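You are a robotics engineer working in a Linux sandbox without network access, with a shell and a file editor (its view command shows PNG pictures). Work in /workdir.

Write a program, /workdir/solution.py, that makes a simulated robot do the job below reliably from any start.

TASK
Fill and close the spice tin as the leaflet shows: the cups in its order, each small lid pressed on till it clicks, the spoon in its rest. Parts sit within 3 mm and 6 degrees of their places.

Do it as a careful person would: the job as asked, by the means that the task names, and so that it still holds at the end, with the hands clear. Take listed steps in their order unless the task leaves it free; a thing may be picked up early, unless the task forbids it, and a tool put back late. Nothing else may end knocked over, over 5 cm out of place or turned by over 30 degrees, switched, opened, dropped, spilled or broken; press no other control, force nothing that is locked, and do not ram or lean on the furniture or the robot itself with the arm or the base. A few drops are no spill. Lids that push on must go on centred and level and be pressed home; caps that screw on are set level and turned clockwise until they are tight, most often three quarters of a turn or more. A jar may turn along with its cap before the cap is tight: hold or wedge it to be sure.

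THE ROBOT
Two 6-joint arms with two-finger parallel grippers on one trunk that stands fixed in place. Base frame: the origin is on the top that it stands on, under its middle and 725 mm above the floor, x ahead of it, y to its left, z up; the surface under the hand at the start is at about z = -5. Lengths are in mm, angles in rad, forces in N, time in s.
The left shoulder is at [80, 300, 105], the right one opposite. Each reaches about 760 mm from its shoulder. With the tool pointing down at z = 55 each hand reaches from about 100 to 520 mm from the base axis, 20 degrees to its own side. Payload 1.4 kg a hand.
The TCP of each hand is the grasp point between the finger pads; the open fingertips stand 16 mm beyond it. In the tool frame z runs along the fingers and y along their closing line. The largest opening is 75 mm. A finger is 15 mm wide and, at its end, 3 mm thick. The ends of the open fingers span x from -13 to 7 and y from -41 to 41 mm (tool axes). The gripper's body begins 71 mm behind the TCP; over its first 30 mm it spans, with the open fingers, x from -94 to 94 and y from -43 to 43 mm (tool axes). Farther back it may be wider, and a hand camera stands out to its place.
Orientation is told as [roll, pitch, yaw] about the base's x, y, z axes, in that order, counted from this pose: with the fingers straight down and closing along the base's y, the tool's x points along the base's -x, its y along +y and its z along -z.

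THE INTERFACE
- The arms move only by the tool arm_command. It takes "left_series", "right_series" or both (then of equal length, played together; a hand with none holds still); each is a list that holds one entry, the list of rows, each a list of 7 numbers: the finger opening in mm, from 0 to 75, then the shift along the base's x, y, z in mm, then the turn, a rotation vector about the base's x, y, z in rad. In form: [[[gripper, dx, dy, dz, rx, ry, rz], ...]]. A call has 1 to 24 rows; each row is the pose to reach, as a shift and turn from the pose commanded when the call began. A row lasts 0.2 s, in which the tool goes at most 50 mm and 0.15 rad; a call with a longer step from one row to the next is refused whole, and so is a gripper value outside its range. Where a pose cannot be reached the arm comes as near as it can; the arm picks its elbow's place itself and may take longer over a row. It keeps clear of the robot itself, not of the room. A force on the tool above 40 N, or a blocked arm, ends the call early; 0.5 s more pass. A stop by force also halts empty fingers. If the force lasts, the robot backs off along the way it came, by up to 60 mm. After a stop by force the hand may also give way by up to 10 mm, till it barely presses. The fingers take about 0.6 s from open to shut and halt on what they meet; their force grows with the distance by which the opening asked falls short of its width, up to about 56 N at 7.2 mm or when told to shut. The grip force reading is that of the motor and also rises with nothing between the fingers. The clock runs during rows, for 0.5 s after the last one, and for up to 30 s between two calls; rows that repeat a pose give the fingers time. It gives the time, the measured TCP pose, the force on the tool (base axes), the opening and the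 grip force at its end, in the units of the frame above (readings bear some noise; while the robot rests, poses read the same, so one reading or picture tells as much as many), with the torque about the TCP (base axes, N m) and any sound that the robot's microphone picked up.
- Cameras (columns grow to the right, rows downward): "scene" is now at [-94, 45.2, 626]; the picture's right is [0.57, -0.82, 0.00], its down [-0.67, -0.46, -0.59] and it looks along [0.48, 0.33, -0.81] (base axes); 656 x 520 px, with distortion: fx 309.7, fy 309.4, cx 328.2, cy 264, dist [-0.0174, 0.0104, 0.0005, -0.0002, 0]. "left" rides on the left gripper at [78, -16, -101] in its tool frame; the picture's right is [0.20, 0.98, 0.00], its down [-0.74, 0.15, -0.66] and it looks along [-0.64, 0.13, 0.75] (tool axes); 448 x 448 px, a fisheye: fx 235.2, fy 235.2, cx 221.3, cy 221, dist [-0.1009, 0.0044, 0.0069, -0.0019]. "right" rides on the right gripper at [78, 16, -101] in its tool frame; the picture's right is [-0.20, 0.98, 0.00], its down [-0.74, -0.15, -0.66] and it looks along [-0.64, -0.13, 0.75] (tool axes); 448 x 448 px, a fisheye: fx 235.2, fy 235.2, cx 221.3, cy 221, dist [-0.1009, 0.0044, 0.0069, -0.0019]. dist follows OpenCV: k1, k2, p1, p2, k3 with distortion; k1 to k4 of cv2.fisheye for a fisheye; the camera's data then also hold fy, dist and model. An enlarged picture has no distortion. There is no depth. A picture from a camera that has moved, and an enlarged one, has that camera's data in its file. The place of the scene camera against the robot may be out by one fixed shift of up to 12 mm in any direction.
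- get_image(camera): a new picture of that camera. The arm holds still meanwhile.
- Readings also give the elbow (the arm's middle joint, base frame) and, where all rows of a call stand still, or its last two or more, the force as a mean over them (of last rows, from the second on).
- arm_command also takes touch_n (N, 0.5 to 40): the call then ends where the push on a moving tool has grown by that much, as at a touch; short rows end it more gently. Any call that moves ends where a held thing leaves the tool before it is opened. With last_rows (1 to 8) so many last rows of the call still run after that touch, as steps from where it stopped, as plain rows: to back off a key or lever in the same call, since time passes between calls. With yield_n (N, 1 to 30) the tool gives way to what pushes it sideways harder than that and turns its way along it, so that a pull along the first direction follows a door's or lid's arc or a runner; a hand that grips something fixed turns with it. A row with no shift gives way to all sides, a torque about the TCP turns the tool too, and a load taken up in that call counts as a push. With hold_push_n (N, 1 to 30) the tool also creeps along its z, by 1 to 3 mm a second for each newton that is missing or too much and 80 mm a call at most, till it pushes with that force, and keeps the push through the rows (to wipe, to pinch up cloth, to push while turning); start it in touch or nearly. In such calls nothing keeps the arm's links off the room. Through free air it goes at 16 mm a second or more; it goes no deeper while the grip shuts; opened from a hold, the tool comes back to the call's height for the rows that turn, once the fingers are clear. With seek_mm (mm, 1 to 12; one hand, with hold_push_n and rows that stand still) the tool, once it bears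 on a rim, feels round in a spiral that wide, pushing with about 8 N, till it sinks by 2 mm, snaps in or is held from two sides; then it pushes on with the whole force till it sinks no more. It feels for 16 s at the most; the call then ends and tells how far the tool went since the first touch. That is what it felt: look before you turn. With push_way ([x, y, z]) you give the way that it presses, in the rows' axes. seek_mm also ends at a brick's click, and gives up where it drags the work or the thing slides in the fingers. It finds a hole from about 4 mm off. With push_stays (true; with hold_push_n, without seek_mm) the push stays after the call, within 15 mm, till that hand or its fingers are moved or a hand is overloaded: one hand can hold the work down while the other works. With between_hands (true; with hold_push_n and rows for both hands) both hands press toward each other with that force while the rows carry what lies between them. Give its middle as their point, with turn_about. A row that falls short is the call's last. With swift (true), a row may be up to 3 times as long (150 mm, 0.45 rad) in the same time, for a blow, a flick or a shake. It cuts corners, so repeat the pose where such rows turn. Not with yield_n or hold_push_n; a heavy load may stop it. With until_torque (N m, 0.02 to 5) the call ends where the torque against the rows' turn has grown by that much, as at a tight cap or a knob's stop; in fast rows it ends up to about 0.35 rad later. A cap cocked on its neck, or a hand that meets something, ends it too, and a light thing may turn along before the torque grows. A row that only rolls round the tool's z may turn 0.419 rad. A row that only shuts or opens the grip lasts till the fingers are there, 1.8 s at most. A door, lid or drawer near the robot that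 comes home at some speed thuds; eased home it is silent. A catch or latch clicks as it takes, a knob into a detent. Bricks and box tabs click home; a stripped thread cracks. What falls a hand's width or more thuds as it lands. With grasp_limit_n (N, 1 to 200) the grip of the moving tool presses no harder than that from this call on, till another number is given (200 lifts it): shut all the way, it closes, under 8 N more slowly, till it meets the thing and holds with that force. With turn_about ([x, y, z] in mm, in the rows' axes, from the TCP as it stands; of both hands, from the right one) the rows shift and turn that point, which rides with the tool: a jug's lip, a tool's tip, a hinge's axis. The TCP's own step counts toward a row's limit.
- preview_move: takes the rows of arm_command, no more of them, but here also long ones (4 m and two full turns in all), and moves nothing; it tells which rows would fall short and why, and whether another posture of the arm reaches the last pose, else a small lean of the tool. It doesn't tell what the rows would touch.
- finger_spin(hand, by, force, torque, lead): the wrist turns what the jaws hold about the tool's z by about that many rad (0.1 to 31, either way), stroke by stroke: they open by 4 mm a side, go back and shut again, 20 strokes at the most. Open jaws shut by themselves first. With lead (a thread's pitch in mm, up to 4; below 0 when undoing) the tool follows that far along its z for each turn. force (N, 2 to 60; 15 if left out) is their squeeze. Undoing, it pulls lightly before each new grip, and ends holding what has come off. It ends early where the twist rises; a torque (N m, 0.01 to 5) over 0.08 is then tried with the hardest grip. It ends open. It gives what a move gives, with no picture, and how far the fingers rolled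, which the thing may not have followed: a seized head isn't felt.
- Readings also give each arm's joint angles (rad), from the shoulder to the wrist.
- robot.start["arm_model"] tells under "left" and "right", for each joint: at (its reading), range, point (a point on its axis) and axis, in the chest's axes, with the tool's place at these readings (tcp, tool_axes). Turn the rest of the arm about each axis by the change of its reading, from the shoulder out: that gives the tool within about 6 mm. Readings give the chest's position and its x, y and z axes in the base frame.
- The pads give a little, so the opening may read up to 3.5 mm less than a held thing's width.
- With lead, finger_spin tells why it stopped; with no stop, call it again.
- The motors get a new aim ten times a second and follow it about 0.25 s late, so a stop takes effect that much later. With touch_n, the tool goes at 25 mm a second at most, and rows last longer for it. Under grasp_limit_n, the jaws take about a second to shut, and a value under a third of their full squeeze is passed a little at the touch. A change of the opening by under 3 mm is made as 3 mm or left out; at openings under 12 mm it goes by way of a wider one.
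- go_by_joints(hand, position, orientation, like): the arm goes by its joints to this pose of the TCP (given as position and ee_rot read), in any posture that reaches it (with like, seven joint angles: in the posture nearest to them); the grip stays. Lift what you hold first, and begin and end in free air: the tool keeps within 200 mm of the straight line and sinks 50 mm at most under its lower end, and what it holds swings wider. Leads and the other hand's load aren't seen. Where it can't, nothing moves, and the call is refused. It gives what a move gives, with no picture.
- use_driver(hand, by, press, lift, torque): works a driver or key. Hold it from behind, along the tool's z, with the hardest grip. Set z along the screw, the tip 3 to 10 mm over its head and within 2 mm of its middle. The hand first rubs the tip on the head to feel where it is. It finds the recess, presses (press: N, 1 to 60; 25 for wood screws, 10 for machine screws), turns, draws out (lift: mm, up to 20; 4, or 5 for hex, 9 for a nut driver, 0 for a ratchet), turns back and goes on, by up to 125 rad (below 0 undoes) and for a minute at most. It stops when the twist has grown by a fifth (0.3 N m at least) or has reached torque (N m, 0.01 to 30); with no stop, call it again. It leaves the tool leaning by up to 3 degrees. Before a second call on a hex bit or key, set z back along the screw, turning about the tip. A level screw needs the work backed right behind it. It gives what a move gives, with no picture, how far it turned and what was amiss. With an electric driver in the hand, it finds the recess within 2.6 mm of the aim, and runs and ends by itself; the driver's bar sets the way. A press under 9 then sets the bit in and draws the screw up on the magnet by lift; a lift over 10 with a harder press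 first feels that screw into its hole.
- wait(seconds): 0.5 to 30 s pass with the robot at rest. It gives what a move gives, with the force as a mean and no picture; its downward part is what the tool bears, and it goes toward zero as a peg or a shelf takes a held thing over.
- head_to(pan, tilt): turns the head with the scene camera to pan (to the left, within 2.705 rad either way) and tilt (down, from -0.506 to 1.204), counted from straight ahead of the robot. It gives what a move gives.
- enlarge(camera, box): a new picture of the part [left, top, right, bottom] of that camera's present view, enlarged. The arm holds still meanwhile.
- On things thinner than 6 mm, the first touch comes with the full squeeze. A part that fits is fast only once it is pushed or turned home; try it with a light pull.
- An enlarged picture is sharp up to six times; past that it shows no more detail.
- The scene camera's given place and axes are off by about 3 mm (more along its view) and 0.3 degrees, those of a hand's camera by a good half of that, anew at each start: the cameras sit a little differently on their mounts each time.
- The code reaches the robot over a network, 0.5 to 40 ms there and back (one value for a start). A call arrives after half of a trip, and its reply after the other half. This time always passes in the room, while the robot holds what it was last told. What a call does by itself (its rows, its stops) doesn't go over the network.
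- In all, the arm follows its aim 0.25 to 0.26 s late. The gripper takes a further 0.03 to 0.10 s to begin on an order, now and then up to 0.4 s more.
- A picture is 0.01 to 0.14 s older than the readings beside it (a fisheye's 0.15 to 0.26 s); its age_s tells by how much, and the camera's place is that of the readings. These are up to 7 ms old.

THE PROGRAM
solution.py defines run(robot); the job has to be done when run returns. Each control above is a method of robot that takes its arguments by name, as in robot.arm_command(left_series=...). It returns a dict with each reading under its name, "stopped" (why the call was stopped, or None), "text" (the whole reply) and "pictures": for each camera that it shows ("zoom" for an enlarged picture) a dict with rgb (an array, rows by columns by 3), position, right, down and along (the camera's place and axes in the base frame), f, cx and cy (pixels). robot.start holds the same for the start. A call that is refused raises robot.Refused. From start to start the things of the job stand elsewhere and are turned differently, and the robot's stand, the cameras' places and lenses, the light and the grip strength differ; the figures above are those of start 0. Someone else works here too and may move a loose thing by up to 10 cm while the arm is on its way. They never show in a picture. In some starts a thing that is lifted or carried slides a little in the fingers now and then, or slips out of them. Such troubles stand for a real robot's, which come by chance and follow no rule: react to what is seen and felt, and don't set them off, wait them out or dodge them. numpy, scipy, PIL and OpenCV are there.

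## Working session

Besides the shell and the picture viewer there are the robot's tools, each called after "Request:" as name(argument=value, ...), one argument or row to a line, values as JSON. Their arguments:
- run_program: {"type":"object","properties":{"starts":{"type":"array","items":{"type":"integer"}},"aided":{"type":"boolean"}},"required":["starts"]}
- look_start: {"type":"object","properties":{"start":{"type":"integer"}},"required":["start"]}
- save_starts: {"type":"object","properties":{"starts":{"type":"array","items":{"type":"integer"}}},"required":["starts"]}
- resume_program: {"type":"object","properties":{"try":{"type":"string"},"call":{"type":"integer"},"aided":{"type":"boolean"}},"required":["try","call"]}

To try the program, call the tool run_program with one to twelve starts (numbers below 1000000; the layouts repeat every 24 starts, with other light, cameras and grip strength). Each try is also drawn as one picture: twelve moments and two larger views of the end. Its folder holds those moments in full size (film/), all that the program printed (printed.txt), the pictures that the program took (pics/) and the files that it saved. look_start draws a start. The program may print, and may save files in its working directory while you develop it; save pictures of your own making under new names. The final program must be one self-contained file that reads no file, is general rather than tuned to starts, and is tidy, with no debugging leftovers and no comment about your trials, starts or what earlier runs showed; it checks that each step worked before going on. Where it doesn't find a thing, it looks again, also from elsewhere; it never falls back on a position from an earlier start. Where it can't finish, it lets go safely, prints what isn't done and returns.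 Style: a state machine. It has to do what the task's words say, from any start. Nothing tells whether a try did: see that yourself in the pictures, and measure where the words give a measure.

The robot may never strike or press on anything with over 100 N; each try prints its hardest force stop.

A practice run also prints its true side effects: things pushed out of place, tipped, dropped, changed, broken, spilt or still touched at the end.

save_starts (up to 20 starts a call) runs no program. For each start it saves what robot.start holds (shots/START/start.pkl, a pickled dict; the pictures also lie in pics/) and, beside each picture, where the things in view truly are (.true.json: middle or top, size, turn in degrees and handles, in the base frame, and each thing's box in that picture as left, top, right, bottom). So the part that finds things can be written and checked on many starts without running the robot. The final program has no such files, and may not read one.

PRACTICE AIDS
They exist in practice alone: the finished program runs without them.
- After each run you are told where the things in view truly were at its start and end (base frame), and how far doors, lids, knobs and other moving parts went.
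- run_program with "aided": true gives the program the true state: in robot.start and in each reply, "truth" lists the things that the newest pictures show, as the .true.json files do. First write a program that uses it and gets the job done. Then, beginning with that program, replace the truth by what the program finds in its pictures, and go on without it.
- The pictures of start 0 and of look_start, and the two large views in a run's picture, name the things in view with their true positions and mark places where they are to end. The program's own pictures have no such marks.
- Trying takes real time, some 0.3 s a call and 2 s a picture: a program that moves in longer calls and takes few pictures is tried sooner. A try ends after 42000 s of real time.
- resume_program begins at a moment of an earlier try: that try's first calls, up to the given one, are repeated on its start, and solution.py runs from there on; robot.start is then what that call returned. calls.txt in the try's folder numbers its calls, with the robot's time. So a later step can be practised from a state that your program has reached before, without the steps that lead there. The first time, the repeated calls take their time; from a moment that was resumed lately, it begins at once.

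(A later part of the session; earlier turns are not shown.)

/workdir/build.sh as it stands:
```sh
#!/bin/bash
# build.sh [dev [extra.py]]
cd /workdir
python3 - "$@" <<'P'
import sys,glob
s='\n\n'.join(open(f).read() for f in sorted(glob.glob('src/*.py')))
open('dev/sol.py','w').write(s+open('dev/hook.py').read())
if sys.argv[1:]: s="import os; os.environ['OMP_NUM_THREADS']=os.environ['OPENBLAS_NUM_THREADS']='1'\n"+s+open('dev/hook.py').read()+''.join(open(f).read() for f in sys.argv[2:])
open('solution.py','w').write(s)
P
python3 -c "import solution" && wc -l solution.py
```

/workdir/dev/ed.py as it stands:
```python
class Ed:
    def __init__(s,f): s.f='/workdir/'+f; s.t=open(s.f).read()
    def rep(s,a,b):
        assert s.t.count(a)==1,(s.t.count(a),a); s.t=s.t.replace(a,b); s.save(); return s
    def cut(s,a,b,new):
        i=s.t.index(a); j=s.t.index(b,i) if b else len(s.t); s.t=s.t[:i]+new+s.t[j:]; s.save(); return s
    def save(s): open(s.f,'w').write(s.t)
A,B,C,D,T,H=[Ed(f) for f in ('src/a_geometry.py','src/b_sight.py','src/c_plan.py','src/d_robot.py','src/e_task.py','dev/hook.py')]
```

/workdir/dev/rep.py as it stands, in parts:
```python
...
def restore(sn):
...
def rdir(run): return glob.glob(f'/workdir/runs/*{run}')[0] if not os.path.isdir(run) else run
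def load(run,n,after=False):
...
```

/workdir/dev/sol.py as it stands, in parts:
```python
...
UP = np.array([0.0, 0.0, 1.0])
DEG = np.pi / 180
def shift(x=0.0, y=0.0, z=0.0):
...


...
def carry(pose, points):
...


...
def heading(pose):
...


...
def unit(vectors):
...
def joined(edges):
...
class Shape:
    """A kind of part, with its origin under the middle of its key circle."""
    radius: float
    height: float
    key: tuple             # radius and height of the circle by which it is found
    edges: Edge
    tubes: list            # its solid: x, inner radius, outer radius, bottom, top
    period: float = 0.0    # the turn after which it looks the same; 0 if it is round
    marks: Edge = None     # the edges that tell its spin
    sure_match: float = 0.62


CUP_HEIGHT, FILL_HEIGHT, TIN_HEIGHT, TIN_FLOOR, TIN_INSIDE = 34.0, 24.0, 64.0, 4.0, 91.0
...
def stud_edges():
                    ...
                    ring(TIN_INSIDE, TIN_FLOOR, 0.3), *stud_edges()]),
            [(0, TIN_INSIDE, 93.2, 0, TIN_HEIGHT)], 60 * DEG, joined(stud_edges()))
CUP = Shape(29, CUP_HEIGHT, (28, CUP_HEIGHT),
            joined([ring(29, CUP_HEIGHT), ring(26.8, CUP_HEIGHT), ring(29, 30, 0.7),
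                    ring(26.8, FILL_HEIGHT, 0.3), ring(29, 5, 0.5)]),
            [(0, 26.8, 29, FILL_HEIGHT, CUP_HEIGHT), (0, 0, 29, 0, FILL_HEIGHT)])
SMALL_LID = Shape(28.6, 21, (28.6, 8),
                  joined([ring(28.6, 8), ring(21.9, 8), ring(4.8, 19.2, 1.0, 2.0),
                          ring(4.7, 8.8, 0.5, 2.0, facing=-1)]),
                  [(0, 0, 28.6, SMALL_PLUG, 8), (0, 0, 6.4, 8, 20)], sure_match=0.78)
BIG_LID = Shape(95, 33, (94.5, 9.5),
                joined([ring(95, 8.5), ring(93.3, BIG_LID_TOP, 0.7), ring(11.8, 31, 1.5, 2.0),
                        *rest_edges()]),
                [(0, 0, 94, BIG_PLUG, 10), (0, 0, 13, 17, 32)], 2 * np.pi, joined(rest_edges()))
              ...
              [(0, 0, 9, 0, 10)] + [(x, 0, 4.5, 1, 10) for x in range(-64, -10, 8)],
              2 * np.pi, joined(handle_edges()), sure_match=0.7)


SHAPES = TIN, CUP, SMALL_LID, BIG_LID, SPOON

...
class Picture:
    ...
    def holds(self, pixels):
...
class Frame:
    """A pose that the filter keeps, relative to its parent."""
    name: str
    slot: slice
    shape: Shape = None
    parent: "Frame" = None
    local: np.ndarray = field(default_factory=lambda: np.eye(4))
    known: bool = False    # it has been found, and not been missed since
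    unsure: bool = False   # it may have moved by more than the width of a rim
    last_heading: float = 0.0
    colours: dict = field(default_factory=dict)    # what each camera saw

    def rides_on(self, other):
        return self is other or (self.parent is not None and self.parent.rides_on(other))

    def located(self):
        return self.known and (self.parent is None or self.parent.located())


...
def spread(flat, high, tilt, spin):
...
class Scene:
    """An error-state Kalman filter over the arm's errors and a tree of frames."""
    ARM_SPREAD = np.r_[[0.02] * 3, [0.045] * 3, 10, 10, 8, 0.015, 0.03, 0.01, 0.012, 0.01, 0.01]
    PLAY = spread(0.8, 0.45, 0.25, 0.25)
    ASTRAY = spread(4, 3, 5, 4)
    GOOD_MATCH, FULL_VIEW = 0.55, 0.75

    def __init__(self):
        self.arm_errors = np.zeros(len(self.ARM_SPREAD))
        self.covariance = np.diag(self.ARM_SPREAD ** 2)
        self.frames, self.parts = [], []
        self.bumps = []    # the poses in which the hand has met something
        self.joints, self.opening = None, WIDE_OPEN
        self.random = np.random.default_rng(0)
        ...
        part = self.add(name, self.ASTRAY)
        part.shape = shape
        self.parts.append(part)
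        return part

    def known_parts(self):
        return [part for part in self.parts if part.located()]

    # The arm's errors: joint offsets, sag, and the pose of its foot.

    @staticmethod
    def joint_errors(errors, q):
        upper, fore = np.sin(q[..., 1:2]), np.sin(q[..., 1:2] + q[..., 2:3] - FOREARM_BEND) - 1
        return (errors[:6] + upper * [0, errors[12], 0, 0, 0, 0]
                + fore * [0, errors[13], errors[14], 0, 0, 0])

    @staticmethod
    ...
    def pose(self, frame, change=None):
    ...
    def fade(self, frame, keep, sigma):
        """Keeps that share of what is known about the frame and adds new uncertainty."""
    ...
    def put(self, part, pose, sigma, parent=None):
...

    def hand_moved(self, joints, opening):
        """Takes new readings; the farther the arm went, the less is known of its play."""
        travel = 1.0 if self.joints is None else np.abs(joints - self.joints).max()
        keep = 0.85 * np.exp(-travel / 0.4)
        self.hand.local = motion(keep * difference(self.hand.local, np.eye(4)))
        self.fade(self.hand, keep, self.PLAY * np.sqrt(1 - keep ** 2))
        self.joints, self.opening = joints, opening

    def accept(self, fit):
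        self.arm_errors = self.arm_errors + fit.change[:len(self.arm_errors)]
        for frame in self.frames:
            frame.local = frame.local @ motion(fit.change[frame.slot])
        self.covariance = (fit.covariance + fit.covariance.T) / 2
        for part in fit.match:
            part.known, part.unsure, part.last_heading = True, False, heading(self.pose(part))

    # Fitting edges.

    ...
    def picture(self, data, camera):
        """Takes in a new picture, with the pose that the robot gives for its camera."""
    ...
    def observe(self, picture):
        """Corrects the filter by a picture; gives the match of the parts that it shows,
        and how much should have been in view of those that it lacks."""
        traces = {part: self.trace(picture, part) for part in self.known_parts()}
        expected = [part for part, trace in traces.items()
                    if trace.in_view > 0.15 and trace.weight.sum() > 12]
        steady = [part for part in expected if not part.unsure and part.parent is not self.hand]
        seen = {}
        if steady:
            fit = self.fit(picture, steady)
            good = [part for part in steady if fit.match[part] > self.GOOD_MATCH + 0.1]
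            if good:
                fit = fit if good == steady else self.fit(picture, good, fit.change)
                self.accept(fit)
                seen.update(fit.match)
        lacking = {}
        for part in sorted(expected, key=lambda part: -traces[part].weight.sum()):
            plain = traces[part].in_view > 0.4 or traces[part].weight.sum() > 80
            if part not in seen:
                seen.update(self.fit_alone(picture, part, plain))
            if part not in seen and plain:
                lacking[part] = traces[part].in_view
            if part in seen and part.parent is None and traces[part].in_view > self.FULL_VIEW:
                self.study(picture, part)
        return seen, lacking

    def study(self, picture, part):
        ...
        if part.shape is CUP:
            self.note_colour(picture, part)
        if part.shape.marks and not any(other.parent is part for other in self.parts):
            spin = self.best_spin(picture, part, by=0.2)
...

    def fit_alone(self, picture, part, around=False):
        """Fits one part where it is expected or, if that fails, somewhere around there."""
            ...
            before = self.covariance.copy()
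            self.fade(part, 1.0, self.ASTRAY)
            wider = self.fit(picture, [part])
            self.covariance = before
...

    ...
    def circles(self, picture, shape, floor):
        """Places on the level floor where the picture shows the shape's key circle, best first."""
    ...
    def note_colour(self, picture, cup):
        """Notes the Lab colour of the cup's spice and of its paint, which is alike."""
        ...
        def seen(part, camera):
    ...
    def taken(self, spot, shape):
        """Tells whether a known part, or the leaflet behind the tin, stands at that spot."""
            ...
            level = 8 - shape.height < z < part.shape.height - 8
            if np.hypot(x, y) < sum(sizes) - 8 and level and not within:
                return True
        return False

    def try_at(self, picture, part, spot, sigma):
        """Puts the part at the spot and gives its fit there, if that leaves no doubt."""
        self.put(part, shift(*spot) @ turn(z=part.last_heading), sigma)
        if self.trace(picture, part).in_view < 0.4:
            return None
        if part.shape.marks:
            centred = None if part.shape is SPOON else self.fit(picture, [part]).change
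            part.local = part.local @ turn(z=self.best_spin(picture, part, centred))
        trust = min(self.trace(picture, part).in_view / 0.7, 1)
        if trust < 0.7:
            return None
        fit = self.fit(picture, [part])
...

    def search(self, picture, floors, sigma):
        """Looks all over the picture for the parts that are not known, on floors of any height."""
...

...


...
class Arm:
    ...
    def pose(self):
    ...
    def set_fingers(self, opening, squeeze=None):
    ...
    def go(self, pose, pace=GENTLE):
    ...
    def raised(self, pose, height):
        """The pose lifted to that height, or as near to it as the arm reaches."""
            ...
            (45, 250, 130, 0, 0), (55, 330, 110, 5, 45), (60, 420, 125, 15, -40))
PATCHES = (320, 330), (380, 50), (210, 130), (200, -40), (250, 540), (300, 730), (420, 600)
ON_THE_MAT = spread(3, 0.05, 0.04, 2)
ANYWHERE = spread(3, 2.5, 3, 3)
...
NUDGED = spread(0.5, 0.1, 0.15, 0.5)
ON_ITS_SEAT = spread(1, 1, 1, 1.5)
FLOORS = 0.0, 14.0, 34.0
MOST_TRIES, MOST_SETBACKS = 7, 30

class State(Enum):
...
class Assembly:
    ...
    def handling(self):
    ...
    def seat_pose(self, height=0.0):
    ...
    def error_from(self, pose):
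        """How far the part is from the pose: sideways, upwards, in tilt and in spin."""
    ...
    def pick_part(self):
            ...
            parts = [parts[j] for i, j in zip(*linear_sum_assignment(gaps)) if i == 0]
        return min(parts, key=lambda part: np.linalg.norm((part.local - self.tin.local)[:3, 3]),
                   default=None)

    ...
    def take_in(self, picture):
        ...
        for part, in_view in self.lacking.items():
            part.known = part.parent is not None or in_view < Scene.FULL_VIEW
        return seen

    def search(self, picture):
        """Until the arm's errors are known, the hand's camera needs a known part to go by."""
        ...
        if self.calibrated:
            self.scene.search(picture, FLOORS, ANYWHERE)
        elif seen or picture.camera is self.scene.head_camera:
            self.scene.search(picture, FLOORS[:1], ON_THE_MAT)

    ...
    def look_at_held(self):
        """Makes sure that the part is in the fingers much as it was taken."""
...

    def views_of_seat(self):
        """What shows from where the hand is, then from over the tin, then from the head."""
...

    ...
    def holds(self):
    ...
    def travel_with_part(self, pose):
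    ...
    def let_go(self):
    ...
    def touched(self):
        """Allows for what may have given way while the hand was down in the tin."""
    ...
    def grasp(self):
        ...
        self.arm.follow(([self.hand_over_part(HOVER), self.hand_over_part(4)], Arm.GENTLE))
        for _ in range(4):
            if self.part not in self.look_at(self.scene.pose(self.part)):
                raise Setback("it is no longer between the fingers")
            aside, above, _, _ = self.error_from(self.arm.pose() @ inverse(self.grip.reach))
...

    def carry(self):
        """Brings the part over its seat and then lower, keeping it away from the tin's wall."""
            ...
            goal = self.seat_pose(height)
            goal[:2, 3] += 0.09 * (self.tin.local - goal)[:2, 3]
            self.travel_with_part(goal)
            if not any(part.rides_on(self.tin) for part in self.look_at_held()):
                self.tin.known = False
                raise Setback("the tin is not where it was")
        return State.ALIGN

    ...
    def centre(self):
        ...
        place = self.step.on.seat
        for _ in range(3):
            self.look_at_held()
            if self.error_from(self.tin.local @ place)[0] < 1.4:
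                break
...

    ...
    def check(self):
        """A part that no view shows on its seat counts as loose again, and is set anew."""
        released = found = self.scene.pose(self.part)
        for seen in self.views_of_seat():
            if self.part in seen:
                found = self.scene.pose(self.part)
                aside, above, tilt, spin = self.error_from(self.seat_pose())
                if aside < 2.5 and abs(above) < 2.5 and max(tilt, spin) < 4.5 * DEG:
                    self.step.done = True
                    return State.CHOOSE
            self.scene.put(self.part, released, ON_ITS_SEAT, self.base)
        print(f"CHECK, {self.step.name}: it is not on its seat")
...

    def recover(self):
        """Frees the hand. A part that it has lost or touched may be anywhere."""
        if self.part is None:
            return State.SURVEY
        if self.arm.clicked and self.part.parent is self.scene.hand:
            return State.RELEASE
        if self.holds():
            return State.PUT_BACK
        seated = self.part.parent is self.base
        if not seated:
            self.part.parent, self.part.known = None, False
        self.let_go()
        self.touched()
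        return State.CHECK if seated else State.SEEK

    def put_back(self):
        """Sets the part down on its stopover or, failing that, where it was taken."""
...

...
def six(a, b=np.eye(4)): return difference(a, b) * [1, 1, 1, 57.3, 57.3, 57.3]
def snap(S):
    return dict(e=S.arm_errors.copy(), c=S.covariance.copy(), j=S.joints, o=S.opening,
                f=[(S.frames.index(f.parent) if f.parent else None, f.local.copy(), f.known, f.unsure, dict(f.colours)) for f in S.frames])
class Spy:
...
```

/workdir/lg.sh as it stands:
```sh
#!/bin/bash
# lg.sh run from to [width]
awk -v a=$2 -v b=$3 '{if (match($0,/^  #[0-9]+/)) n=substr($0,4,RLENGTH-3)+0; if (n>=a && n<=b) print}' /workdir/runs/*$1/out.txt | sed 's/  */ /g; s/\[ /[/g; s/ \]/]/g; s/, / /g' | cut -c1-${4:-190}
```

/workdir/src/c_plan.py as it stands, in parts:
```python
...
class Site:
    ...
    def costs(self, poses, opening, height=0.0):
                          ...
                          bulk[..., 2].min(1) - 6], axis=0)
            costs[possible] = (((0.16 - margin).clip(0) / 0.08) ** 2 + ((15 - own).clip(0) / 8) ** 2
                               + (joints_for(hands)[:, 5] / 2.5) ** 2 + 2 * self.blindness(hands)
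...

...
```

```bash
cd /workdir/dev; cat > e33.py <<'E'
from ed import *
C.rep('''(((0.16 - margin).clip(0) / 0.08) ** 2 + ((15''','''(12 * np.exp(-margin / 0.04) + ((15''')
T.rep('''        for _ in range(3):
            self.look_at_held()
            if self.error_from(self.tin.local @ place)[0] < 1.4:''','''        for _ in range(4):
            self.look_at_held()
            if self.error_from(self.tin.local @ place)[0] < 1:''')
T.rep('''PATCHES = (320, 330), (380, 50), (210, 130), (200, -40), (250, 540), (300, 730), (420, 600)''','''PATCHES = ((320, 330), (380, 50), (210, 130), (200, -40), (360, -110), (250, 540), (300, 730),
           (420, 600))''')
E
python3 e33.py; cat > o_f.py <<'E'
FAULTS = {
 74: [('CARRY','salt cup','tin',50,-40),('CARRY','chilli cup','tin',-15,12),('CARRY','lid of the mustard cup','tin',56,18),('CARRY','lid of the cumin cup','tin',8,-20),('CARRY','big lid','tin',0,-80),('CARRY','spoon','tin',60,0)],
 75: [('APPROACH','lid of the salt cup','part',25,10),('APPROACH','big lid','part',30,80),('APPROACH','spoon','part',-60,-50),('CARRY','big lid','tin',20,-15),('CARRY','spoon','tin',-10,20)],
 76: [('CARRY','big lid','drop',45,0),('CARRY','spoon','drop',45,0),('PUT_BACK','spoon','drop',35,0),('ALIGN','spoon','drop',25,0),('ALIGN','big lid','drop',0,0)],
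 77: [('ALIGN','lid of the chilli cup','drop',30,0),('ALIGN','lid of the fennel cup','drop',30,0),('ALIGN','turmeric cup','drop',0,0)],
}.get(int(os.getcwd().split('start')[-1]) if 'start' in os.getcwd() else 0, [])
def OPTIONS(A, state, nxt):
    for f in FAULTS:
        if f[:2] == (nxt.name, A.step.name):
            FAULTS.remove(f); print('FAULT', f)
            if f[2] == 'drop':
                if f[3]: h = A.arm.pose(); A.arm.go(A.arm.raised(h, h[2, 3] + f[3]))
                A.arm.set_fingers(min(A.handling.width + 14, 75)); return State.RECOVER
            p = A.tin if f[2] == 'tin' else A.part
            p.local = shift(*f[3:]) @ p.local
            return
E
cd ..; ./build.sh dev dev/o_f.py
```

```text
1677 solution.py
```

Request:
run_program(
  starts=[74,75,76,77],
  aided=true,
)

```text
start 74: the program ran to its end; ended at 639 s after 446 calls; force stops 6, the hardest at 60 N; side effects: none; picture: runs/022_start74/film.png
truly, at the start (base frame, mm): round spice tin middle [314.0, 297.0, 36.0], turned -103.0 degrees; salt cup middle [294.0, 631.0, 21.0], turned -103.0 degrees; turmeric cup middle [275.0, 549.0, 21.0], turned -103.0 degrees; chilli cup middle [312.0, 713.0, 21.0], turned -103.0 degrees; mustard cup middle [257.0, 467.0, 21.0], turned -103.0 degrees; fennel cup middle [378.0, 612.0, 21.0], turned -103.0 degrees; cumin cup middle [341.0, 448.0, 21.0], turned -103.0 degrees; rock salt cup middle [359.0, 530.0, 21.0], turned -103.0 degrees; big tin lid middle [352.0, -19.0, 20.0], turned -103.0 degrees; spice spoon middle [413.0, 690.0, 9.0], turned -13.0 degrees; small cup lid middle [186.0, 172.0, 14.0], turned -103.0 degrees; small cup lid middle [254.0, 157.0, 14.0], turned -103.0 degrees; small cup lid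 middle [167.0, 90.0, 14.0], turned -103.0 degrees; small cup lid middle [236.0, 75.0, 14.0], turned -103.0 degrees; small cup lid middle [149.0, 8.0, 14.0], turned -103.0 degrees; small cup lid middle [217.0, -7.0, 14.0], turned -103.0 degrees
truly, at the end (base frame, mm): round spice tin middle [314.0, 298.0, 36.0], turned -103.0 degrees; salt cup middle [313.0, 297.0, 25.0], turned -174.0 degrees; turmeric cup middle [356.0, 254.0, 25.0], turned 152.0 degrees; chilli cup middle [372.0, 314.0, 25.0], turned -163.0 degrees; mustard cup middle [329.0, 356.0, 25.0], turned -56.0 degrees; fennel cup middle [271.0, 341.0, 25.0], turned 168.0 degrees; cumin cup middle [256.0, 282.0, 25.0], turned -138.0 degrees; rock salt cup middle [298.0, 239.0, 25.0], turned -93.0 degrees; big tin lid middle [352.0, -19.0, 20.0], turned -103.0 degrees; spice spoon middle [413.0, 690.0, 9.0], turned -13.0 degrees; small cup lid middle [171.0, 169.0, 14.0], turned -112.0 degrees; small cup lid middle [313.0, 297.0, 47.0], turned -31.0 degrees; small cup lid middle [167.0, 90.0, 14.0], turned -103.0 degrees; small cup lid middle [236.0, 75.0, 14.0], turned -103.0 degrees; small cup lid middle [149.0, 8.0, 14.0], turned -103.0 degrees; small cup lid middle [217.0, -7.0, 14.0], turned -103.0 degrees
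undone ['lid of the mustard cup'] ['CARRY>REC@45', 'SEEK>SUR@51', 'APPROACH>SEE@179', 'ALIGN>REC@316', 'ALIGN>REC@336', 'ALIGN>REC@356', 'ALIGN>REC@377', 'ALIGN>REC@398', 'ALIGN>REC@420', 'CARRY>REC@439'] cpu 145

start 75: the program ran to its end; ended at 839 s after 675 calls; force stops 0; side effects: none; picture: runs/022_start75/film.png
truly, at the start (base frame, mm): round spice tin middle [297.0, 372.0, 36.0], turned -98.0 degrees; salt cup middle [250.0, 702.0, 21.0], turned -98.0 degrees; turmeric cup middle [238.0, 619.0, 21.0], turned -98.0 degrees; chilli cup middle [262.0, 786.0, 21.0], turned -98.0 degrees; mustard cup middle [226.0, 536.0, 21.0], turned -98.0 degrees; fennel cup middle [335.0, 690.0, 21.0], turned -98.0 degrees; cumin cup middle [312.0, 524.0, 21.0], turned -98.0 degrees; rock salt cup middle [323.0, 607.0, 21.0], turned -98.0 degrees; big tin lid middle [361.0, 60.0, 20.0], turned -98.0 degrees; spice spoon middle [364.0, 771.0, 9.0], turned -8.0 degrees; small cup lid middle [180.0, 237.0, 14.0], turned -98.0 degrees; small cup lid middle [250.0, 227.0, 14.0], turned -98.0 degrees; small cup lid middle [169.0, 153.0, 14.0], turned -98.0 degrees; small cup lid middle [238.0, 144.0, 14.0], turned -98.0 degrees; small cup lid middle [157.0, 70.0, 14.0], turned -98.0 degrees; small cup lid middle [226.0, 60.0, 14.0], turned -98.0 degrees
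truly, at the end (base frame, mm): round spice tin middle [299.0, 374.0, 36.0], turned -98.0 degrees; turmeric cup middle [346.0, 336.0, 25.0], turned 146.0 degrees; mustard cup middle [308.0, 433.0, 25.0], turned -5.0 degrees; fennel cup middle [252.0, 412.0, 25.0], turned 168.0 degrees; cumin cup middle [243.0, 353.0, 25.0], turned -157.0 degrees; rock salt cup middle [288.0, 315.0, 25.0], turned -153.0 degrees; big tin lid middle [299.0, 375.0, 78.0], turned -149.0 degrees; spice spoon middle [273.0, 419.0, 77.0], turned -149.0 degrees; small cup lid middle [346.0, 337.0, 47.0], turned 17.0 degrees; small cup lid middle [308.0, 433.0, 47.0], turned -71.0 degrees; orange t-shirt middle [272.0, -235.0, 27.0], its own corners (two of the hem, then the upper outer ends) [[193.0, -228.0, -4.0], [265.0, -230.0, -4.0], [306.0, -339.0, -4.0], [229.0, -151.0, -4.0]], the middle of its top edge [351.0, -269.0, 0.0], 21% lying open; green work board middle [332.0, 367.0, -1.0], turned -98.0 degrees; napkin middle [219.0, 971.0, -5.0], its own corners [[107.0, 1125.0, -5.0], [65.0, 869.0, -5.0], [324.0, 822.0, -5.0], [366.0, 1079.0, -4.0]], 100% lying open
undone [] ['APPROACH>CHO@61', 'APPROACH>SEE@235', 'APPROACH>SEE@267', 'APPROACH>SEE@337', 'APPROACH>SEE@452', 'ALIGN>REC@495', 'ALIGN>REC@533', 'CARRY>REC@557', 'SEEK>SUR@563', 'APPROACH>SEE@616'] cpu 168

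start 76: the program ran to its end; ended at 1274 s after 1052 calls; force stops 0; side effects: none; picture: runs/022_start76/film.png
truly, at the start (base frame, mm): round spice tin middle [303.0, 321.0, 40.0], turned -100.0 degrees; salt cup middle [270.0, 654.0, 25.0], turned -100.0 degrees; turmeric cup middle [255.0, 571.0, 25.0], turned -100.0 degrees; chilli cup middle [285.0, 736.0, 25.0], turned -100.0 degrees; mustard cup middle [239.0, 488.0, 25.0], turned -100.0 degrees; fennel cup middle [355.0, 638.0, 25.0], turned -100.0 degrees; cumin cup middle [324.0, 473.0, 25.0], turned -100.0 degrees; rock salt cup middle [339.0, 555.0, 25.0], turned -100.0 degrees; big tin lid middle [354.0, 7.0, 24.0], turned -100.0 degrees; spice spoon middle [387.0, 717.0, 13.0], turned -10.0 degrees; small cup lid middle [181.0, 191.0, 18.0], turned -100.0 degrees; small cup lid middle [249.0, 178.0, 18.0], turned -100.0 degrees; small cup lid middle [165.0, 109.0, 18.0], turned -100.0 degrees; small cup lid middle [234.0, 96.0, 18.0], turned -100.0 degrees; small cup lid middle [150.0, 26.0, 18.0], turned -100.0 degrees; small cup lid middle [219.0, 13.0, 18.0], turned -100.0 degrees
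truly, at the end (base frame, mm): round spice tin middle [303.0, 321.0, 40.0], turned -100.0 degrees; salt cup middle [304.0, 322.0, 29.0], turned -165.0 degrees; turmeric cup middle [349.0, 282.0, 29.0], turned 152.0 degrees; chilli cup middle [360.0, 342.0, 29.0], turned 170.0 degrees; mustard cup middle [314.0, 381.0, 29.0], turned -45.0 degrees; fennel cup middle [258.0, 362.0, 29.0], turned 169.0 degrees; cumin cup middle [246.0, 301.0, 29.0], turned -125.0 degrees; rock salt cup middle [292.0, 263.0, 29.0], turned -95.0 degrees; big tin lid middle [303.0, 321.0, 82.0], turned -100.0 degrees; spice spoon middle [387.0, 717.0, 13.0], turned -10.0 degrees; small cup lid middle [304.0, 322.0, 51.0], turned -21.0 degrees; small cup lid middle [360.0, 342.0, 51.0], turned -40.0 degrees; orange t-shirt middle [250.0, -257.0, 30.0], its own corners (two of the hem, then the upper outer ends) [[172.0, -247.0, 0.0], [244.0, -252.0, 0.0], [280.0, -363.0, 0.0], [211.0, -171.0, 0.0]], the middle of its top edge [328.0, -295.0, 3.0], 21% lying open; green work board middle [338.0, 315.0, 3.0], turned -100.0 degrees; napkin middle [249.0, 949.0, -1.0], its own corners [[144.0, 1109.0, -1.0], [91.0, 854.0, -1.0], [347.0, 797.0, -1.0], [401.0, 1051.0, 0.0]], 100% lying open
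undone ['big lid'] ['APPROACH>SEE@91', 'GRASP>REC@160', 'SEEK>SUR@511', 'CHOOSE>SUR@601', 'CHOOSE>SUR@691', 'CHOOSE>SUR@781', 'CHOOSE>SUR@871', 'CHOOSE>SUR@961'] cpu 580

start 77: the program ran to its end; ended at 465 s after 290 calls; force stops 0; side effects: none; picture: runs/022_start77/film.png
truly, at the start (base frame, mm): round spice tin middle [280.0, 341.0, 39.0], turned -93.0 degrees; salt cup middle [202.0, 666.0, 24.0], turned -93.0 degrees; turmeric cup middle [198.0, 582.0, 24.0], turned -93.0 degrees; chilli cup middle [206.0, 750.0, 24.0], turned -93.0 degrees; mustard cup middle [194.0, 498.0, 24.0], turned -93.0 degrees; fennel cup middle [288.0, 662.0, 24.0], turned -93.0 degrees; cumin cup middle [280.0, 494.0, 24.0], turned -93.0 degrees; rock salt cup middle [284.0, 578.0, 24.0], turned -93.0 degrees; big tin lid middle [373.0, 36.0, 24.0], turned -93.0 degrees; spice spoon middle [309.0, 745.0, 13.0], turned -3.0 degrees; small cup lid middle [176.0, 196.0, 18.0], turned -93.0 degrees; small cup lid middle [246.0, 192.0, 18.0], turned -93.0 degrees; small cup lid middle [172.0, 112.0, 18.0], turned -93.0 degrees; small cup lid middle [242.0, 108.0, 18.0], turned -93.0 degrees; small cup lid middle [168.0, 28.0, 18.0], turned -93.0 degrees; small cup lid middle [238.0, 25.0, 18.0], turned -93.0 degrees
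truly, at the end (base frame, mm): round spice tin middle [283.0, 341.0, 39.0], turned -92.0 degrees; salt cup middle [281.0, 342.0, 28.0], turned -159.0 degrees; turmeric cup middle [335.0, 308.0, 28.0], turned 153.0 degrees; chilli cup middle [335.0, 370.0, 28.0], turned -155.0 degrees; mustard cup middle [284.0, 402.0, 28.0], turned -35.0 degrees; fennel cup middle [274.0, 678.0, 24.0], turned -90.0 degrees; cumin cup middle [280.0, 494.0, 24.0], turned -93.0 degrees; rock salt cup middle [284.0, 578.0, 24.0], turned -93.0 degrees; big tin lid middle [373.0, 36.0, 24.0], turned -93.0 degrees; spice spoon middle [309.0, 745.0, 13.0], turned -3.0 degrees; small cup lid middle [176.0, 196.0, 18.0], turned -93.0 degrees; small cup lid middle [246.0, 192.0, 18.0], turned -93.0 degrees; small cup lid middle [172.0, 112.0, 18.0], turned -93.0 degrees; small cup lid middle [242.0, 108.0, 18.0], turned -93.0 degrees; small cup lid middle [168.0, 28.0, 18.0], turned -93.0 degrees; small cup lid middle [238.0, 25.0, 18.0], turned -93.0 degrees
undone ['turmeric cup'] ['CARRY>REC@150', 'CARRY>REC@170', 'ALIGN>REC@199', 'ALIGN>REC@225', 'ALIGN>REC@254', 'ALIGN>REC@282'] cpu 127
```

```bash
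cd /workdir; ./lg.sh 022_start74 42 56 170 | grep -v "^ #[0-9]* t"; grep -A12 "FAULT.*chilli" runs/022_start74/out.txt | sed 's/  */ /g; s/\[ /[/g; s/ \]/]/g; s/, / /g' | grep -v "^ #[0-9]* t" | cut -c1-170;  grep -A22 "FAULT.*mustard" runs/022_start74/out.txt | sed 's/  */ /g; s/\[ /[/g; s/ \]/]/g; s/, / /g' | grep -v "^ #[0-9]* t" | cut -c1-170; cd dev; cat > t30.py <<'E'
from rep import *
run=sys.argv[1]; last=None
for n in sorted(int(f.split('/')[-1][:-5]) for f in glob.glob(rdir(run)+'/obs/*b.pkl')):
    if not int(sys.argv[2])<=n<=int(sys.argv[3]): continue
    S=restore(pickle.load(open(f'{rdir(run)}/obs/{n}b.pkl','rb'))[0]); p=S.parts[int(sys.argv[4]) if sys.argv[4:] else 0]; v=six(S.pose(p))
    if last is None or np.abs(v-last).max()>.7: print(n,v,p.known); last=v
E
python3 t30.py 022_start74 30 330
```

```text
 #43 L c2:97 c3:97 c4:100 c6:74 c5:91 seat[-20.3 332.9 7.7 -0. -0.1 15.3] hand[-0.7 -0.1 0.2 -0.2 0.5 0.]
FAULT ('CARRY' 'salt cup' 'tin' 50 -40)
CARRY salt cup cpu26
 #45 L l0:88 c5:93 MISS T seat[-0.6 -2.3 72.8 -0.2 0.1 -0.] hand[-0.7 -0.1 0.3 -0.3 0.4 0.]
CARRY salt cup: the tin is not where it was
 aim cost 0.0 yaw -13 slide 0 gap 99.0 own 107 margin 0.33
RECOVER salt cup cpu26
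PUT_BACK salt cup cpu26
SEEK salt cup cpu26
 #50 L c2:96 c3:95 c4:100 c6:74 S:89 c5:90 hand[-2.8 0.1 -44.6 -0.7 0.4 0.]
 #51 S c0:94 c1:86 c2:83 c3:82 c4:68 S:86 hand[-2.8 0.1 -44.6 -0.7 0.4 0.]
SURVEY salt cup cpu27
 #53 S c0:91 c1:82 c2:79 c3:77 c4:70 c5:76 l0:100 l1:100 l2:100 S:92 hand[53.6 -146. -110.7 -0.9 4. -7.6]
 #53 search 1.7s T[317.2 285.2 -0.7 -12.8]
 #54 S l0:100 l1:100 l2:100 l3:100 l4:100 B:86 T:59 hand[53.6 -146. -110.7 -0.9 4. -7.6]
 #55 S c1:91 l0:100 l1:100 l2:100 l3:100 l4:100 l5:100 l6:99 B:81 T:60 hand[53.6 -146. -110.7 -0.9 4. -7.6]
 #56 S l0:100 l1:100 l2:100 l3:100 l4:100 l5:100 l6:100 B:83 hand[53.6 -146. -110.7 -0.9 4. -7.6]
FAULT ('CARRY' 'chilli cup' 'tin' -15 12)
CARRY chilli cup cpu62
 #134 L T:77 c6:94 c1:90 c5:88 seat[-17.6 14.8 72.9 -0.8 -0.5 3.6] hand[0.4 0.1 0.8 -0. 0.4 0.]
 #136 L T:77 c1:90 c5:90 c6:91 seat[-6. -3.8 45.5 -0.1 0.3 -2.6] hand[0.4 0.1 0.8 -0.1 0.4 0.]
 aim cost 1.4 yaw -4 slide 4 gap 4.5 own 65 margin 0.89
ALIGN chilli cup cpu63
 #138 L T:79 c1:87 c5:91 c6:92 seat[-1.5 -0.3 37.8 -0.1 0.2 0.5] hand[0.4 0. 0.9 -0.1 0.4 0.1]
 #140 L T:79 c1:88 c5:93 c6:89 seat[1.4 -0. 38. -0. 0.2 0.2] hand[0.4 0.1 0.9 -0.1 0.3 0.1]
FAULT ('CARRY' 'lid of the mustard cup' 'tin' 56 18)
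CARRY lid of the mustard cup cpu128
 #313 L c2:90 c3:93 l0:67 l2:93 MISS T c0 c4 c1 c6 seat[-3.6 -2.1 47.3 0.8 -0.2 0.1] hand[0. -0.1 -0.3 -0. -0.2 0.]
 #315 L c2:89 c0:71 l0:61 l2:92 c3:94 c5:94 MISS T c4 c1 seat[-0.5 -5.9 26.1 -1.1 1. 0.4] hand[0.6 0.1 0.8 -0.9 1.1 0.1]
 aim cost 0.1 yaw -12 slide 0 gap 13.2 own 122 margin 0.41
ALIGN lid of the mustard cup cpu129
ALIGN lid of the mustard cup: something is in the way
RECOVER lid of the mustard cup cpu129
PUT_BACK lid of the mustard cup cpu129
SEEK lid of the mustard cup cpu129
 #321 L c5:72 l1:99 l3:100 l4:92 B:83 l2:98 l0:78 MISS c1 c6 hand[-8.2 -1.2 -43.4 -1.1 0.8 0.5]
 #322 S l1:100 l2:96 l3:98 l4:100 l5:100 l6:100 B:81 hand[-8.1 -1.2 -43.4 -1. 0.8 0.6]
CHOOSE cpu130
APPROACH lid of the mustard cup cpu130
 #324 L l1:98 l2:98 l3:100 l4:85 B:85 hand[-7.9 1.6 -37.2 -0.1 0.1 -0.4]
30 [318.5 285.4  -0.   -0.    0.  -13. ] True
34 [317.3 285.2  -0.   -0.    0.  -12.9] True
38 [316.6 285.   -0.   -0.    0.  -12.9] True
45 [366.5 244.9  -0.   -0.    0.  -12.9] True
50 [376.  622.5  34.    0.    0.   -5.5] False
51 [205.3 374.2  34.    0.    0.  -13. ] False
53 [317.2 285.2  -0.7   0.    0.1 -12.8] True
134 [315.5 287.5   1.8   0.7   0.8 -16. ] True
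136 [316.  285.6   0.9   0.5   0.6 -13.7] True
142 [316.7 285.4   0.6   0.5   0.4 -14.4] True
146 [316.8 285.1   0.7   0.4   0.4 -15.2] True
164 [317.2 283.8   0.5   0.2   0.4 -14.8] True
194 [317.2 284.5  -0.1  -0.    0.1 -14.8] True
313 [373.  302.3  -0.3  -0.    0.1 -14.5] True
```

```bash
cd /workdir; ./lg.sh 022_start76 156 166 170;  ./lg.sh 022_start77 128 152 150 | grep -v "^ #[0-9]* t"; ./lg.sh 022_start77 186 199 150; python3 dev/t26.py 022_start77 | cut -c1-900; cd dev; python3 t30.py 022_start75 470 600
```

```text
 #156 L c0:97 c2:88 c3:75 S:84 hand[-0.2 0.5 -6.8 0. 0.3 -0.1]
 #157 t239 3r g75 [-0.5 0.4 -6.4 -0.2 0.3 -0.1] p [333.7 566.8 51.5] F [0.3 -1.2 1.1] o 75.0 
 #158 L c0:97 c2:88 c3:75 hand[0.6 0.5 -0.6 0. 0.3 -0.1]
 #159 t242 5r g0 [0. 0. 0. 0. 0. 0.] p [333.6 566.9 50.2] F [1.1 0.3 2.4] o 56.7 
 #160 t244 5r g0 [0. -0.3 12. -0. -0. -0.] p [333.3 567.3 61.2] F [4.0 3.1 0.6] o 37.2 ['stopped in row 5 (left hand): the held thing left the tool; the commanded pose is
GRASP rock salt cup: a move ended early: stopped in row 5 (left hand): the held thing left the tool; the commanded pose is now the measured one
RECOVER rock salt cup cpu82
 #161 t245 2r g62 [0. 0. 0. 0. 0. 0.] p [333.1 567.3 61.4] F [0.3 -1.0 0.1] o 62.2 
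 #162 t248 9r g62 [0.1 -1.1 48. -0. -0. -0.] p [334.2 566.8 110.4] F [-2.5 -2.2 -0.7] o 62.2 
SEEK rock salt cup cpu82
 #163 L c0:98 c3:77 S:82 
 #163 search 0.7s c2[331.7 557.2 0.9 0.]
 #164 S T:79 c0:88 c1:96 c2:69 c4:95 c5:88 c6:92 hand[1.1 -0.4 -59.1 -0.4 -0.3 0.4]
CHOOSE cpu83
APPROACH rock salt cup cpu83
 #165 t261 8r g75 [0.6 1.4 -23. -0.2 -0.8 5.4] p [334.1 568.2 86.7] F [-0.8 0.6 0.5] o 75.0 
 #166 L c0:98 c2:76 c3:73 S:87 hand[0.8 -0.2 -35.3 0. -0.4 -0.]
 plan lean 0 tip [1.4 0. 24.] open 75.0 yaw 50 skew 0
GRASP rock salt cup cpu93
 #128 L T:91 c4:94 c6:93 l1:100 B:87 c5:91 seat[-5.2 5.8 77. -0.3 0.3 0.5] hand[0.1 -0.1 0.7 -0.1 0.3 0.1]
 #130 L T:79 c1:100 c4:95 c6:89 B:88 c5:94 seat[-5.8 2.7 43.6 0. -0. -0.3] hand[0.1 -0.1 0.7 -0.2 0.3 0.1]
 aim cost 2.3 yaw -53 slide 4 gap 4.2 own 112 margin 0.48
FAULT ('ALIGN' 'turmeric cup' 'drop' 0 0)
RECOVER turmeric cup cpu57
SEEK turmeric cup cpu57
 #134 L T:92 c1:98 c4:86 c6:98 l0:98 l1:94 l3:87 B:89 
 #134 search 1.0s c5[264.6 79.6 34.2 -112.9]
 #135 S T:78 c0:96 c1:87 c4:65 c6:75 l0:96 l1:98 l6:98 MISS c5 hand[84.2 -199.9 -135.1 3.4 6.7 -2.3]
CHOOSE cpu58
APPROACH turmeric cup cpu58
 #137 L c2:98 c3:84 S:90 hand[-21.4 -1. -30. -0.2 0.1 0.2]
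 plan lean 36 tip [1.5 -0. 24.6] open 75.0 yaw 55 skew 0
GRASP turmeric cup cpu68
 #139 L c2:97 c3:86 hand[-1.6 -1.3 -3.6 0. -0.2 0.1]
 #141 L c2:96 c3:86 hand[-0.9 -1.2 -0.5 0. 0.2 0.]
 #143 L c2:98 c3:85 hand[-0.6 -0.4 -0.2 -0.2 0.1 -0.4]
 #146 L c2:98 c3:84 seat[-41.7 351.2 5.9 0.1 0.8 113.6] hand[-0.2 -0.1 0.2 0. 0.2 -0.]
CARRY turmeric cup cpu68
 #148 L T:90 c4:85 c6:94 l1:100 B:89 c3:93 seat[-4.5 4.8 79.3 -0.2 0.1 0.4] hand[-0.3 -0.2 0.4 0. 0. -0.]
 #150 L T:69 c6:91 B:84 c4:87 MISS c3 seat[4.4 -10.6 55.5 -3.6 -3.1 -0.8] hand[-0.2 -0.1 0.1 0. 0. -0.]
CARRY turmeric cup: it does not show in the fingers
 aim cost 1.9 yaw -53 slide 4 gap 4.6 own 112 margin 0.45
RECOVER turmeric cup cpu69
PUT_BACK turmeric cup cpu69
 #186 t299 3r g75 [-0.4 -0.7 -0.1 -0.2 -0. 0.1] p [285.5 661.4 44.0] F [-1.2 -1.2 -0.3] o 74.9 
 #187 L c2:97 c3:87 hand[-1. -0. -0.1 0. 0.1 0.2]
 #188 t300 3r g75 [-0.4 -0.6 -0.1 -0.2 -0. 0.1] p [285.2 660.9 43.5] F [1.2 0.7 0.2] o 74.9 
 #189 t303 4r g0 [0. 0. 0. 0. 0. 0.] p [284.2 660.4 43.5] F [-0.6 -0.8 -0.1] o 57.0 
 #190 t304 5r g0 [0.1 -0.1 12. 0. 0. 0.] p [284.0 659.5 53.1] F [0.0 -0.1 -2.0] o 57.0 
 #191 L c2:99 c3:86 seat[-44.1 361.3 5.4 -0.3 0.7 107.6] hand[0.4 -0.1 -0.2 0. -0.2 -0.]
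CARRY turmeric cup cpu90
 #192 t310 24r g0 [39.7 -343.4 73.4 -2.5 -3.1 -112.1] p [323.5 319.5 128.1] F [1.5 0.9 0.6] o 57.0 
 #193 L T:92 c4:92 c6:96 l1:100 B:88 c3:92 seat[-5.9 5.5 79.5 -0.2 0.3 0.7] hand[0.4 -0.2 -0.1 0. -0.2 0.]
 #194 t312 7r g0 [1.1 -2.4 -35.6 0.2 -0.3 -0.7] p [324.0 315.2 93.7] F [-0.7 -0.1 -0.3] o 57.0 
 #195 L T:81 c1:81 c6:97 B:85 c4:95 c3:93 seat[-5.3 1.2 45.4 0.1 0. -0.5] hand[0.5 -0.3 -0.1 -0.1 -0.1 0.]
 aim cost 1.7 yaw -53 slide 4 gap 4.3 own 112 margin 0.45
ALIGN turmeric cup cpu91
 #196 t314 4r g0 [5.1 -0.9 -7.5 -0.1 -0. 0.5] p [329.8 314.2 85.2] F [0.0 0.3 0.5] o 57.0 
 #197 L T:84 c1:91 c4:94 c6:97 B:78 c3:92 seat[0.7 -0. 37.2 -0. -0.4 -0.2] hand[0.5 -0.3 -0.1 -0.1 -0.1 0.]
 #198 t316 6r g0 [-0.6 0.1 -25.2 0. 0.4 0.2] p [332.8 310.4 68.5] F [-5.7 4.5 21.0] o 57.3 
 #199 L c4:95 T:80 c6:95 c3:78 c1:96 seat[8.4 -6.2 32.6 -1.1 -1.2 -0.1] hand[7. 0.6 5.3 -0.2 2.2 0.]
ALIGN turmeric cup: it has slid in the fingers
RECOVER turmeric cup cpu92
PUT_BACK turmeric cup cpu92
60:salt(0.0,0.0,z0,t0) 86:must(-1.1,0.0,z0,t0) 115:chil(-0.5,0.7,z0,t0) 150:salt(-1.1,0.9,z0,t0) 156:salt(-2.0,0.9,z0,t0) 156:must(-1.1,-0.0,z0,t0) 156:chil(-1.0,0.8,z0,t0) 170:salt(-3.0,0.9,z2,t3) 195:salt(-2.0,0.9,z0,t0) 195:turm(-0.9,0.8,z0,t0) 199:must(-0.1,0.0,z0,t0) 199:turm(-0.9,-0.2,z0,t0) 225:salt(-1.0,1.0,z0,t0) 225:chil(-0.0,0.8,z0,t0) 225:turm(2.2,-2.1,z0,t0) 231:salt(-1.0,-0.0,z0,t0) 282:chil(-1.0,0.8,z0,t0) 
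470 [317.9 358.6   3.2 -12.6   9.3  -9.3] True
476 [331.3 365.8  10.1 -13.4   9.3 -10.9] True
479 [330.8 367.3   9.8 -14.    8.3 -17.8] True
482 [342.  372.   15.  -15.9   8.1 -17.7] True
491 [345.5 373.6  16.2 -19.2   9.5 -17.6] True
494 [348.4 376.5  18.3 -21.   11.9 -17.8] True
514 [345.3 375.2  25.6 -21.9   8.1 -30.9] True
517 [357.9 385.5  31.5 -24.3  10.  -30.1] True
520 [355.9 384.4  35.7 -23.7   9.4 -30.8] True
526 [356.5 384.5  34.8 -23.9   9.5 -30.6] True
532 [359.5 386.8  37.4 -26.5  11.  -30.6] True
554 [352.6 383.   52.6 -23.1  10.3 -28.3] True
563 [365.1  85.1  34.    0.    0.  -13.8] False
566 [290.5 375.1  -0.2   0.3  -0.1 -52.9] True
568 [290.4 375.   -0.1   0.3  -0.1 -55.7] True
571 [290.3 375.2  -0.1   0.4  -0.  -57. ] True
573 [290.1 375.2   0.    0.4  -0.  -58.5] True
592 [291.1 374.9  -0.    0.5   0.  -58.9] True
```

```bash
cd /workdir/dev; cat > e34.py <<'E'
from ed import *
A.rep('''    sure_match: float = 0.62
''','''    sure_match: float = 0.62
    floors: tuple = (0, 14, 34)    # the heights at which it is sought once it has been lost
''')
A.rep('''60 * DEG, joined(stud_edges()))''','''60 * DEG, joined(stud_edges()), floors=(0,))''')
A.rep('''(0, 0, 6.4, 8, 20)], sure_match=0.78)''','''(0, 0, 6.4, 8, 20)],
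                  sure_match=0.78, floors=(0, 14, 34, 46))''')
A.rep('''sure_match=0.7)


SHAPES''','''sure_match=0.7, floors=(0, 69))
SHAPES''')
B.rep('''    last_heading: float = 0.0
''','''    sightings: int = 0
    last_heading: float = 0.0
''')
B.rep('''    def located(self):''','''    def root(self):
        return self if self.parent is None else self.parent.root()

    def located(self):''')
B.cut('''    def rides_on(self''','''    def root(self)''','')
B.rep('''    ASTRAY = spread(4, 3, 5, 4)
''','''    ASTRAY, SHOVED = spread(4, 3, 5, 4), spread(5, 0.3, 0.2, 0.5)
''')
B.rep('''    # The arm's errors: joint''','''    def bears_parts(self, part):
        return any(other.parent is part for other in self.parts)

    # The arm's errors: joint''')
B.rep('''part.last_heading = True, False, heading(self.pose(part))
''','''part.last_heading = True, False, heading(self.pose(part))
            part.sightings += 1
''')
B.rep('''    def hand_moved(''','''    def make_root(self, part, sigma):
        """Lets the part's parent ride on the part, by which it is tracked from now on."""
        parent, pose, under = part.parent, self.pose(part), self.pose(part.parent)
        self.put(part, pose, sigma)
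        self.put(parent, under, sigma / 10, part)

    def hand_moved(''')
B.rep('''        for part in sorted(expected, key=lambda part: -traces[part].weight.sum()):
            plain = traces[part].in_view > 0.4 or traces[part].weight.sum() > 80
            if part not in seen:
                seen.update(self.fit_alone(picture, part, plain))
''','''        expected.sort(key=lambda part: (part.parent is not None, -traces[part].weight.sum()))
        for part in expected:
            plain = traces[part].in_view > 0.4 or traces[part].weight.sum() > 80
            if part not in seen:
                seen.update(self.fit_alone(picture, part, plain and part.root() not in lacking))
''')
B.rep('''        if part.shape.marks and not any(other.parent is part for other in self.parts):''','''        if part.shape.marks and not self.bears_parts(part):''')
B.rep('''            self.fade(part, 1.0, self.ASTRAY)
''','''            handled = part.unsure or part.parent is self.hand
            self.fade(part, 1.0, self.ASTRAY if handled else self.SHOVED)
''')
B.rep('''            if np.hypot(x, y) < sum(sizes) - 8 and level and not within:
                return True
        return False
''','''            if np.hypot(x, y) < sum(sizes) - 8 and level and not within:
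                return True
        return False

    def mimicked(self, spot, shape, eye):
        """Tells whether a known part, nearer or farther, looks from there like one at the spot."""
        way = spot + shape.key[1] * UP - eye
        for part in self.known_parts():
            other = carry(self.pose(part), part.shape.key[1] * UP) - eye
            scale = (way[2] / shape.key[0]) / (other[2] / part.shape.key[0])
            in_line = np.linalg.norm(np.cross(way, unit(other))) < 0.3 * shape.radius
            if in_line and 0.7 < scale < 1.4 and abs(way[2] - other[2]) > 12:
                return True
        return False
''')
B.rep('''        if part.shape.marks:
            centred''','''        if part.shape.marks and not self.bears_parts(part):
            centred''')
B.cut('''    def search(self, picture, floors''',None,'''    def search(self, picture, sigma, on_the_mat):
        """Looks all over the picture for the parts that are not known."""
        def missing(shape):
            return [part for part in self.parts if part.shape is shape and not part.known]

        finds, eye = [], self.pose(picture.camera)[:3, 3]
        for shape in filter(missing, SHAPES):
            count = 4 + sum(part.shape is shape for part in self.parts)
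            for floor in shape.floors[:1] if on_the_mat else shape.floors:
                spots = [spot for spot in self.circles(picture, shape, floor)
                         if not self.taken(spot, shape) and not self.mimicked(spot, shape, eye)]
                for spot in spots[:count]:
                    fit = self.try_at(picture, missing(shape)[0], spot, sigma)
                    if fit:
                        finds.append((min(fit.match.values()), shape, spot))
        for cup in missing(CUP):
            if cup.sightings < 3 or len(missing(CUP)) > 1:
                cup.colours = {}
        for _, shape, spot in sorted(finds, key=lambda find: -find[0]):
            if missing(shape) and not self.taken(spot, shape):
                self.adopt(picture, missing(shape)[0], spot, sigma)

    def adopt(self, picture, part, spot, sigma):
        """Makes the part known at the spot, if it fits there."""
        fit = self.try_at(picture, part, spot, sigma)
        if fit:
            self.fade(part, 1.0, spread(30, 0, 0, 10 * (part.shape.period > 0)))
            if self.bears_parts(part):
                self.fade(part, 0.0, spread(30, 1, 0.2, 1))
            self.accept(self.fit(picture, [part], fit.change))
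            part.sightings = 1
            if part.shape is CUP and not part.colours:
                self.note_colour(picture, part)
''')
T.rep('''FLOORS = 0.0, 14.0, 34.0
''','')
T.rep('''            part.known = part.parent is not None or in_view < Scene.FULL_VIEW
''','''            part.known = bool(part.parent or (in_view < Scene.FULL_VIEW and part.sightings > 1))
''')
T.rep('self.scene.search(picture, FLOORS, ANYWHERE)','self.scene.search(picture, ANYWHERE, on_the_mat=False)')
T.rep('self.scene.search(picture, FLOORS[:1], ON_THE_MAT)','self.scene.search(picture, ON_THE_MAT, on_the_mat=True)')
T.rep('''        return min(parts, key=lambda part: np.linalg.norm((part.local - self.tin.local)[:3, 3]),
                   default=None)''','''        tin = self.scene.pose(self.tin)
        return min(parts, key=lambda part: np.linalg.norm((part.local - tin)[:3, 3]), default=None)''')
T.rep('''            goal[:2, 3] += 0.09 * (self.tin.local - goal)[:2, 3]
            self.travel_with_part(goal)
            if not any(part.rides_on(self.tin) for part in self.look_at_held()):
                self.tin.known = False
''','''            goal[:2, 3] += 0.09 * (self.scene.pose(self.tin) - goal)[:2, 3]
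            self.travel_with_part(goal)
            if not self.shows_tin(self.look_at_held()):
                self.tin.root().known = False
''')
T.rep('''    def views_of_seat(self):''','''    def shows_tin(self, seen):
        """Tells whether the last picture shows the tin, or what is in it, where it should be."""
        root = self.tin.root()
        shown, lacking = (sum(part.root() is root for part in parts) for parts in (seen, self.lacking))
        root.known = root in seen or (shown > 0 and (root not in self.lacking or lacking == 1))
        return root.known

    def views_of_seat(self):''')
T.rep('''                self.tin.root().known = False
''','')
T.rep('''                if aside < 2.5 and abs(above) < 2.5 and max(tilt, spin) < 4.5 * DEG:
                    self.step.done = True
                    return State.CHOOSE
''','''                if pressed and max(aside, abs(above)) < 2.5 and max(tilt, spin) < 4.5 * DEG:
                    if self.step.shape is BIG_LID:
                        self.scene.make_root(self.part, NUDGED)
                    self.step.done = True
                    return State.CHOOSE
''')
T.rep('''        released = found = self.scene.pose(self.part)
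''','''        released = found = self.scene.pose(self.part)
        pressed = self.arm.clicked or self.step.shape is not SMALL_LID
''')
T.cut('''    def recover(self):''','''    def put_back(self):''','''    def recover(self):
        """Frees the hand. A part that it has touched, or lost away from its seat, is sought anew."""
        if self.part is None:
            return State.SURVEY
        if self.holds() and not self.arm.clicked:
            return State.PUT_BACK
        if self.part.parent and self.error_from(self.seat_pose())[0] < 12:
            return State.RELEASE
        self.part.parent, self.part.known = None, False
        self.let_go()
        self.touched()
        return State.SEEK

''')
H.rep('f.known, f.unsure, dict(f.colours))','f.known, f.unsure, dict(f.colours), f.sightings, f.last_heading)')
E
python3 e34.py; sed -i 's/for f,(p,l,k,u,c) in zip(S.frames,sn\[.f.\]): /for f,(p,l,k,u,c,*x) in zip(S.frames,sn["f"]): f.sightings,f.last_heading=x or (5,0.); /' rep.py; cd ..; ./build.sh dev dev/o_f.py; grep -n "rides_on\|tin.local" src/*.py
```

```text
1716 solution.py
src/e_task.py:373:            if self.error_from(self.tin.local @ place)[0] < 1:
```

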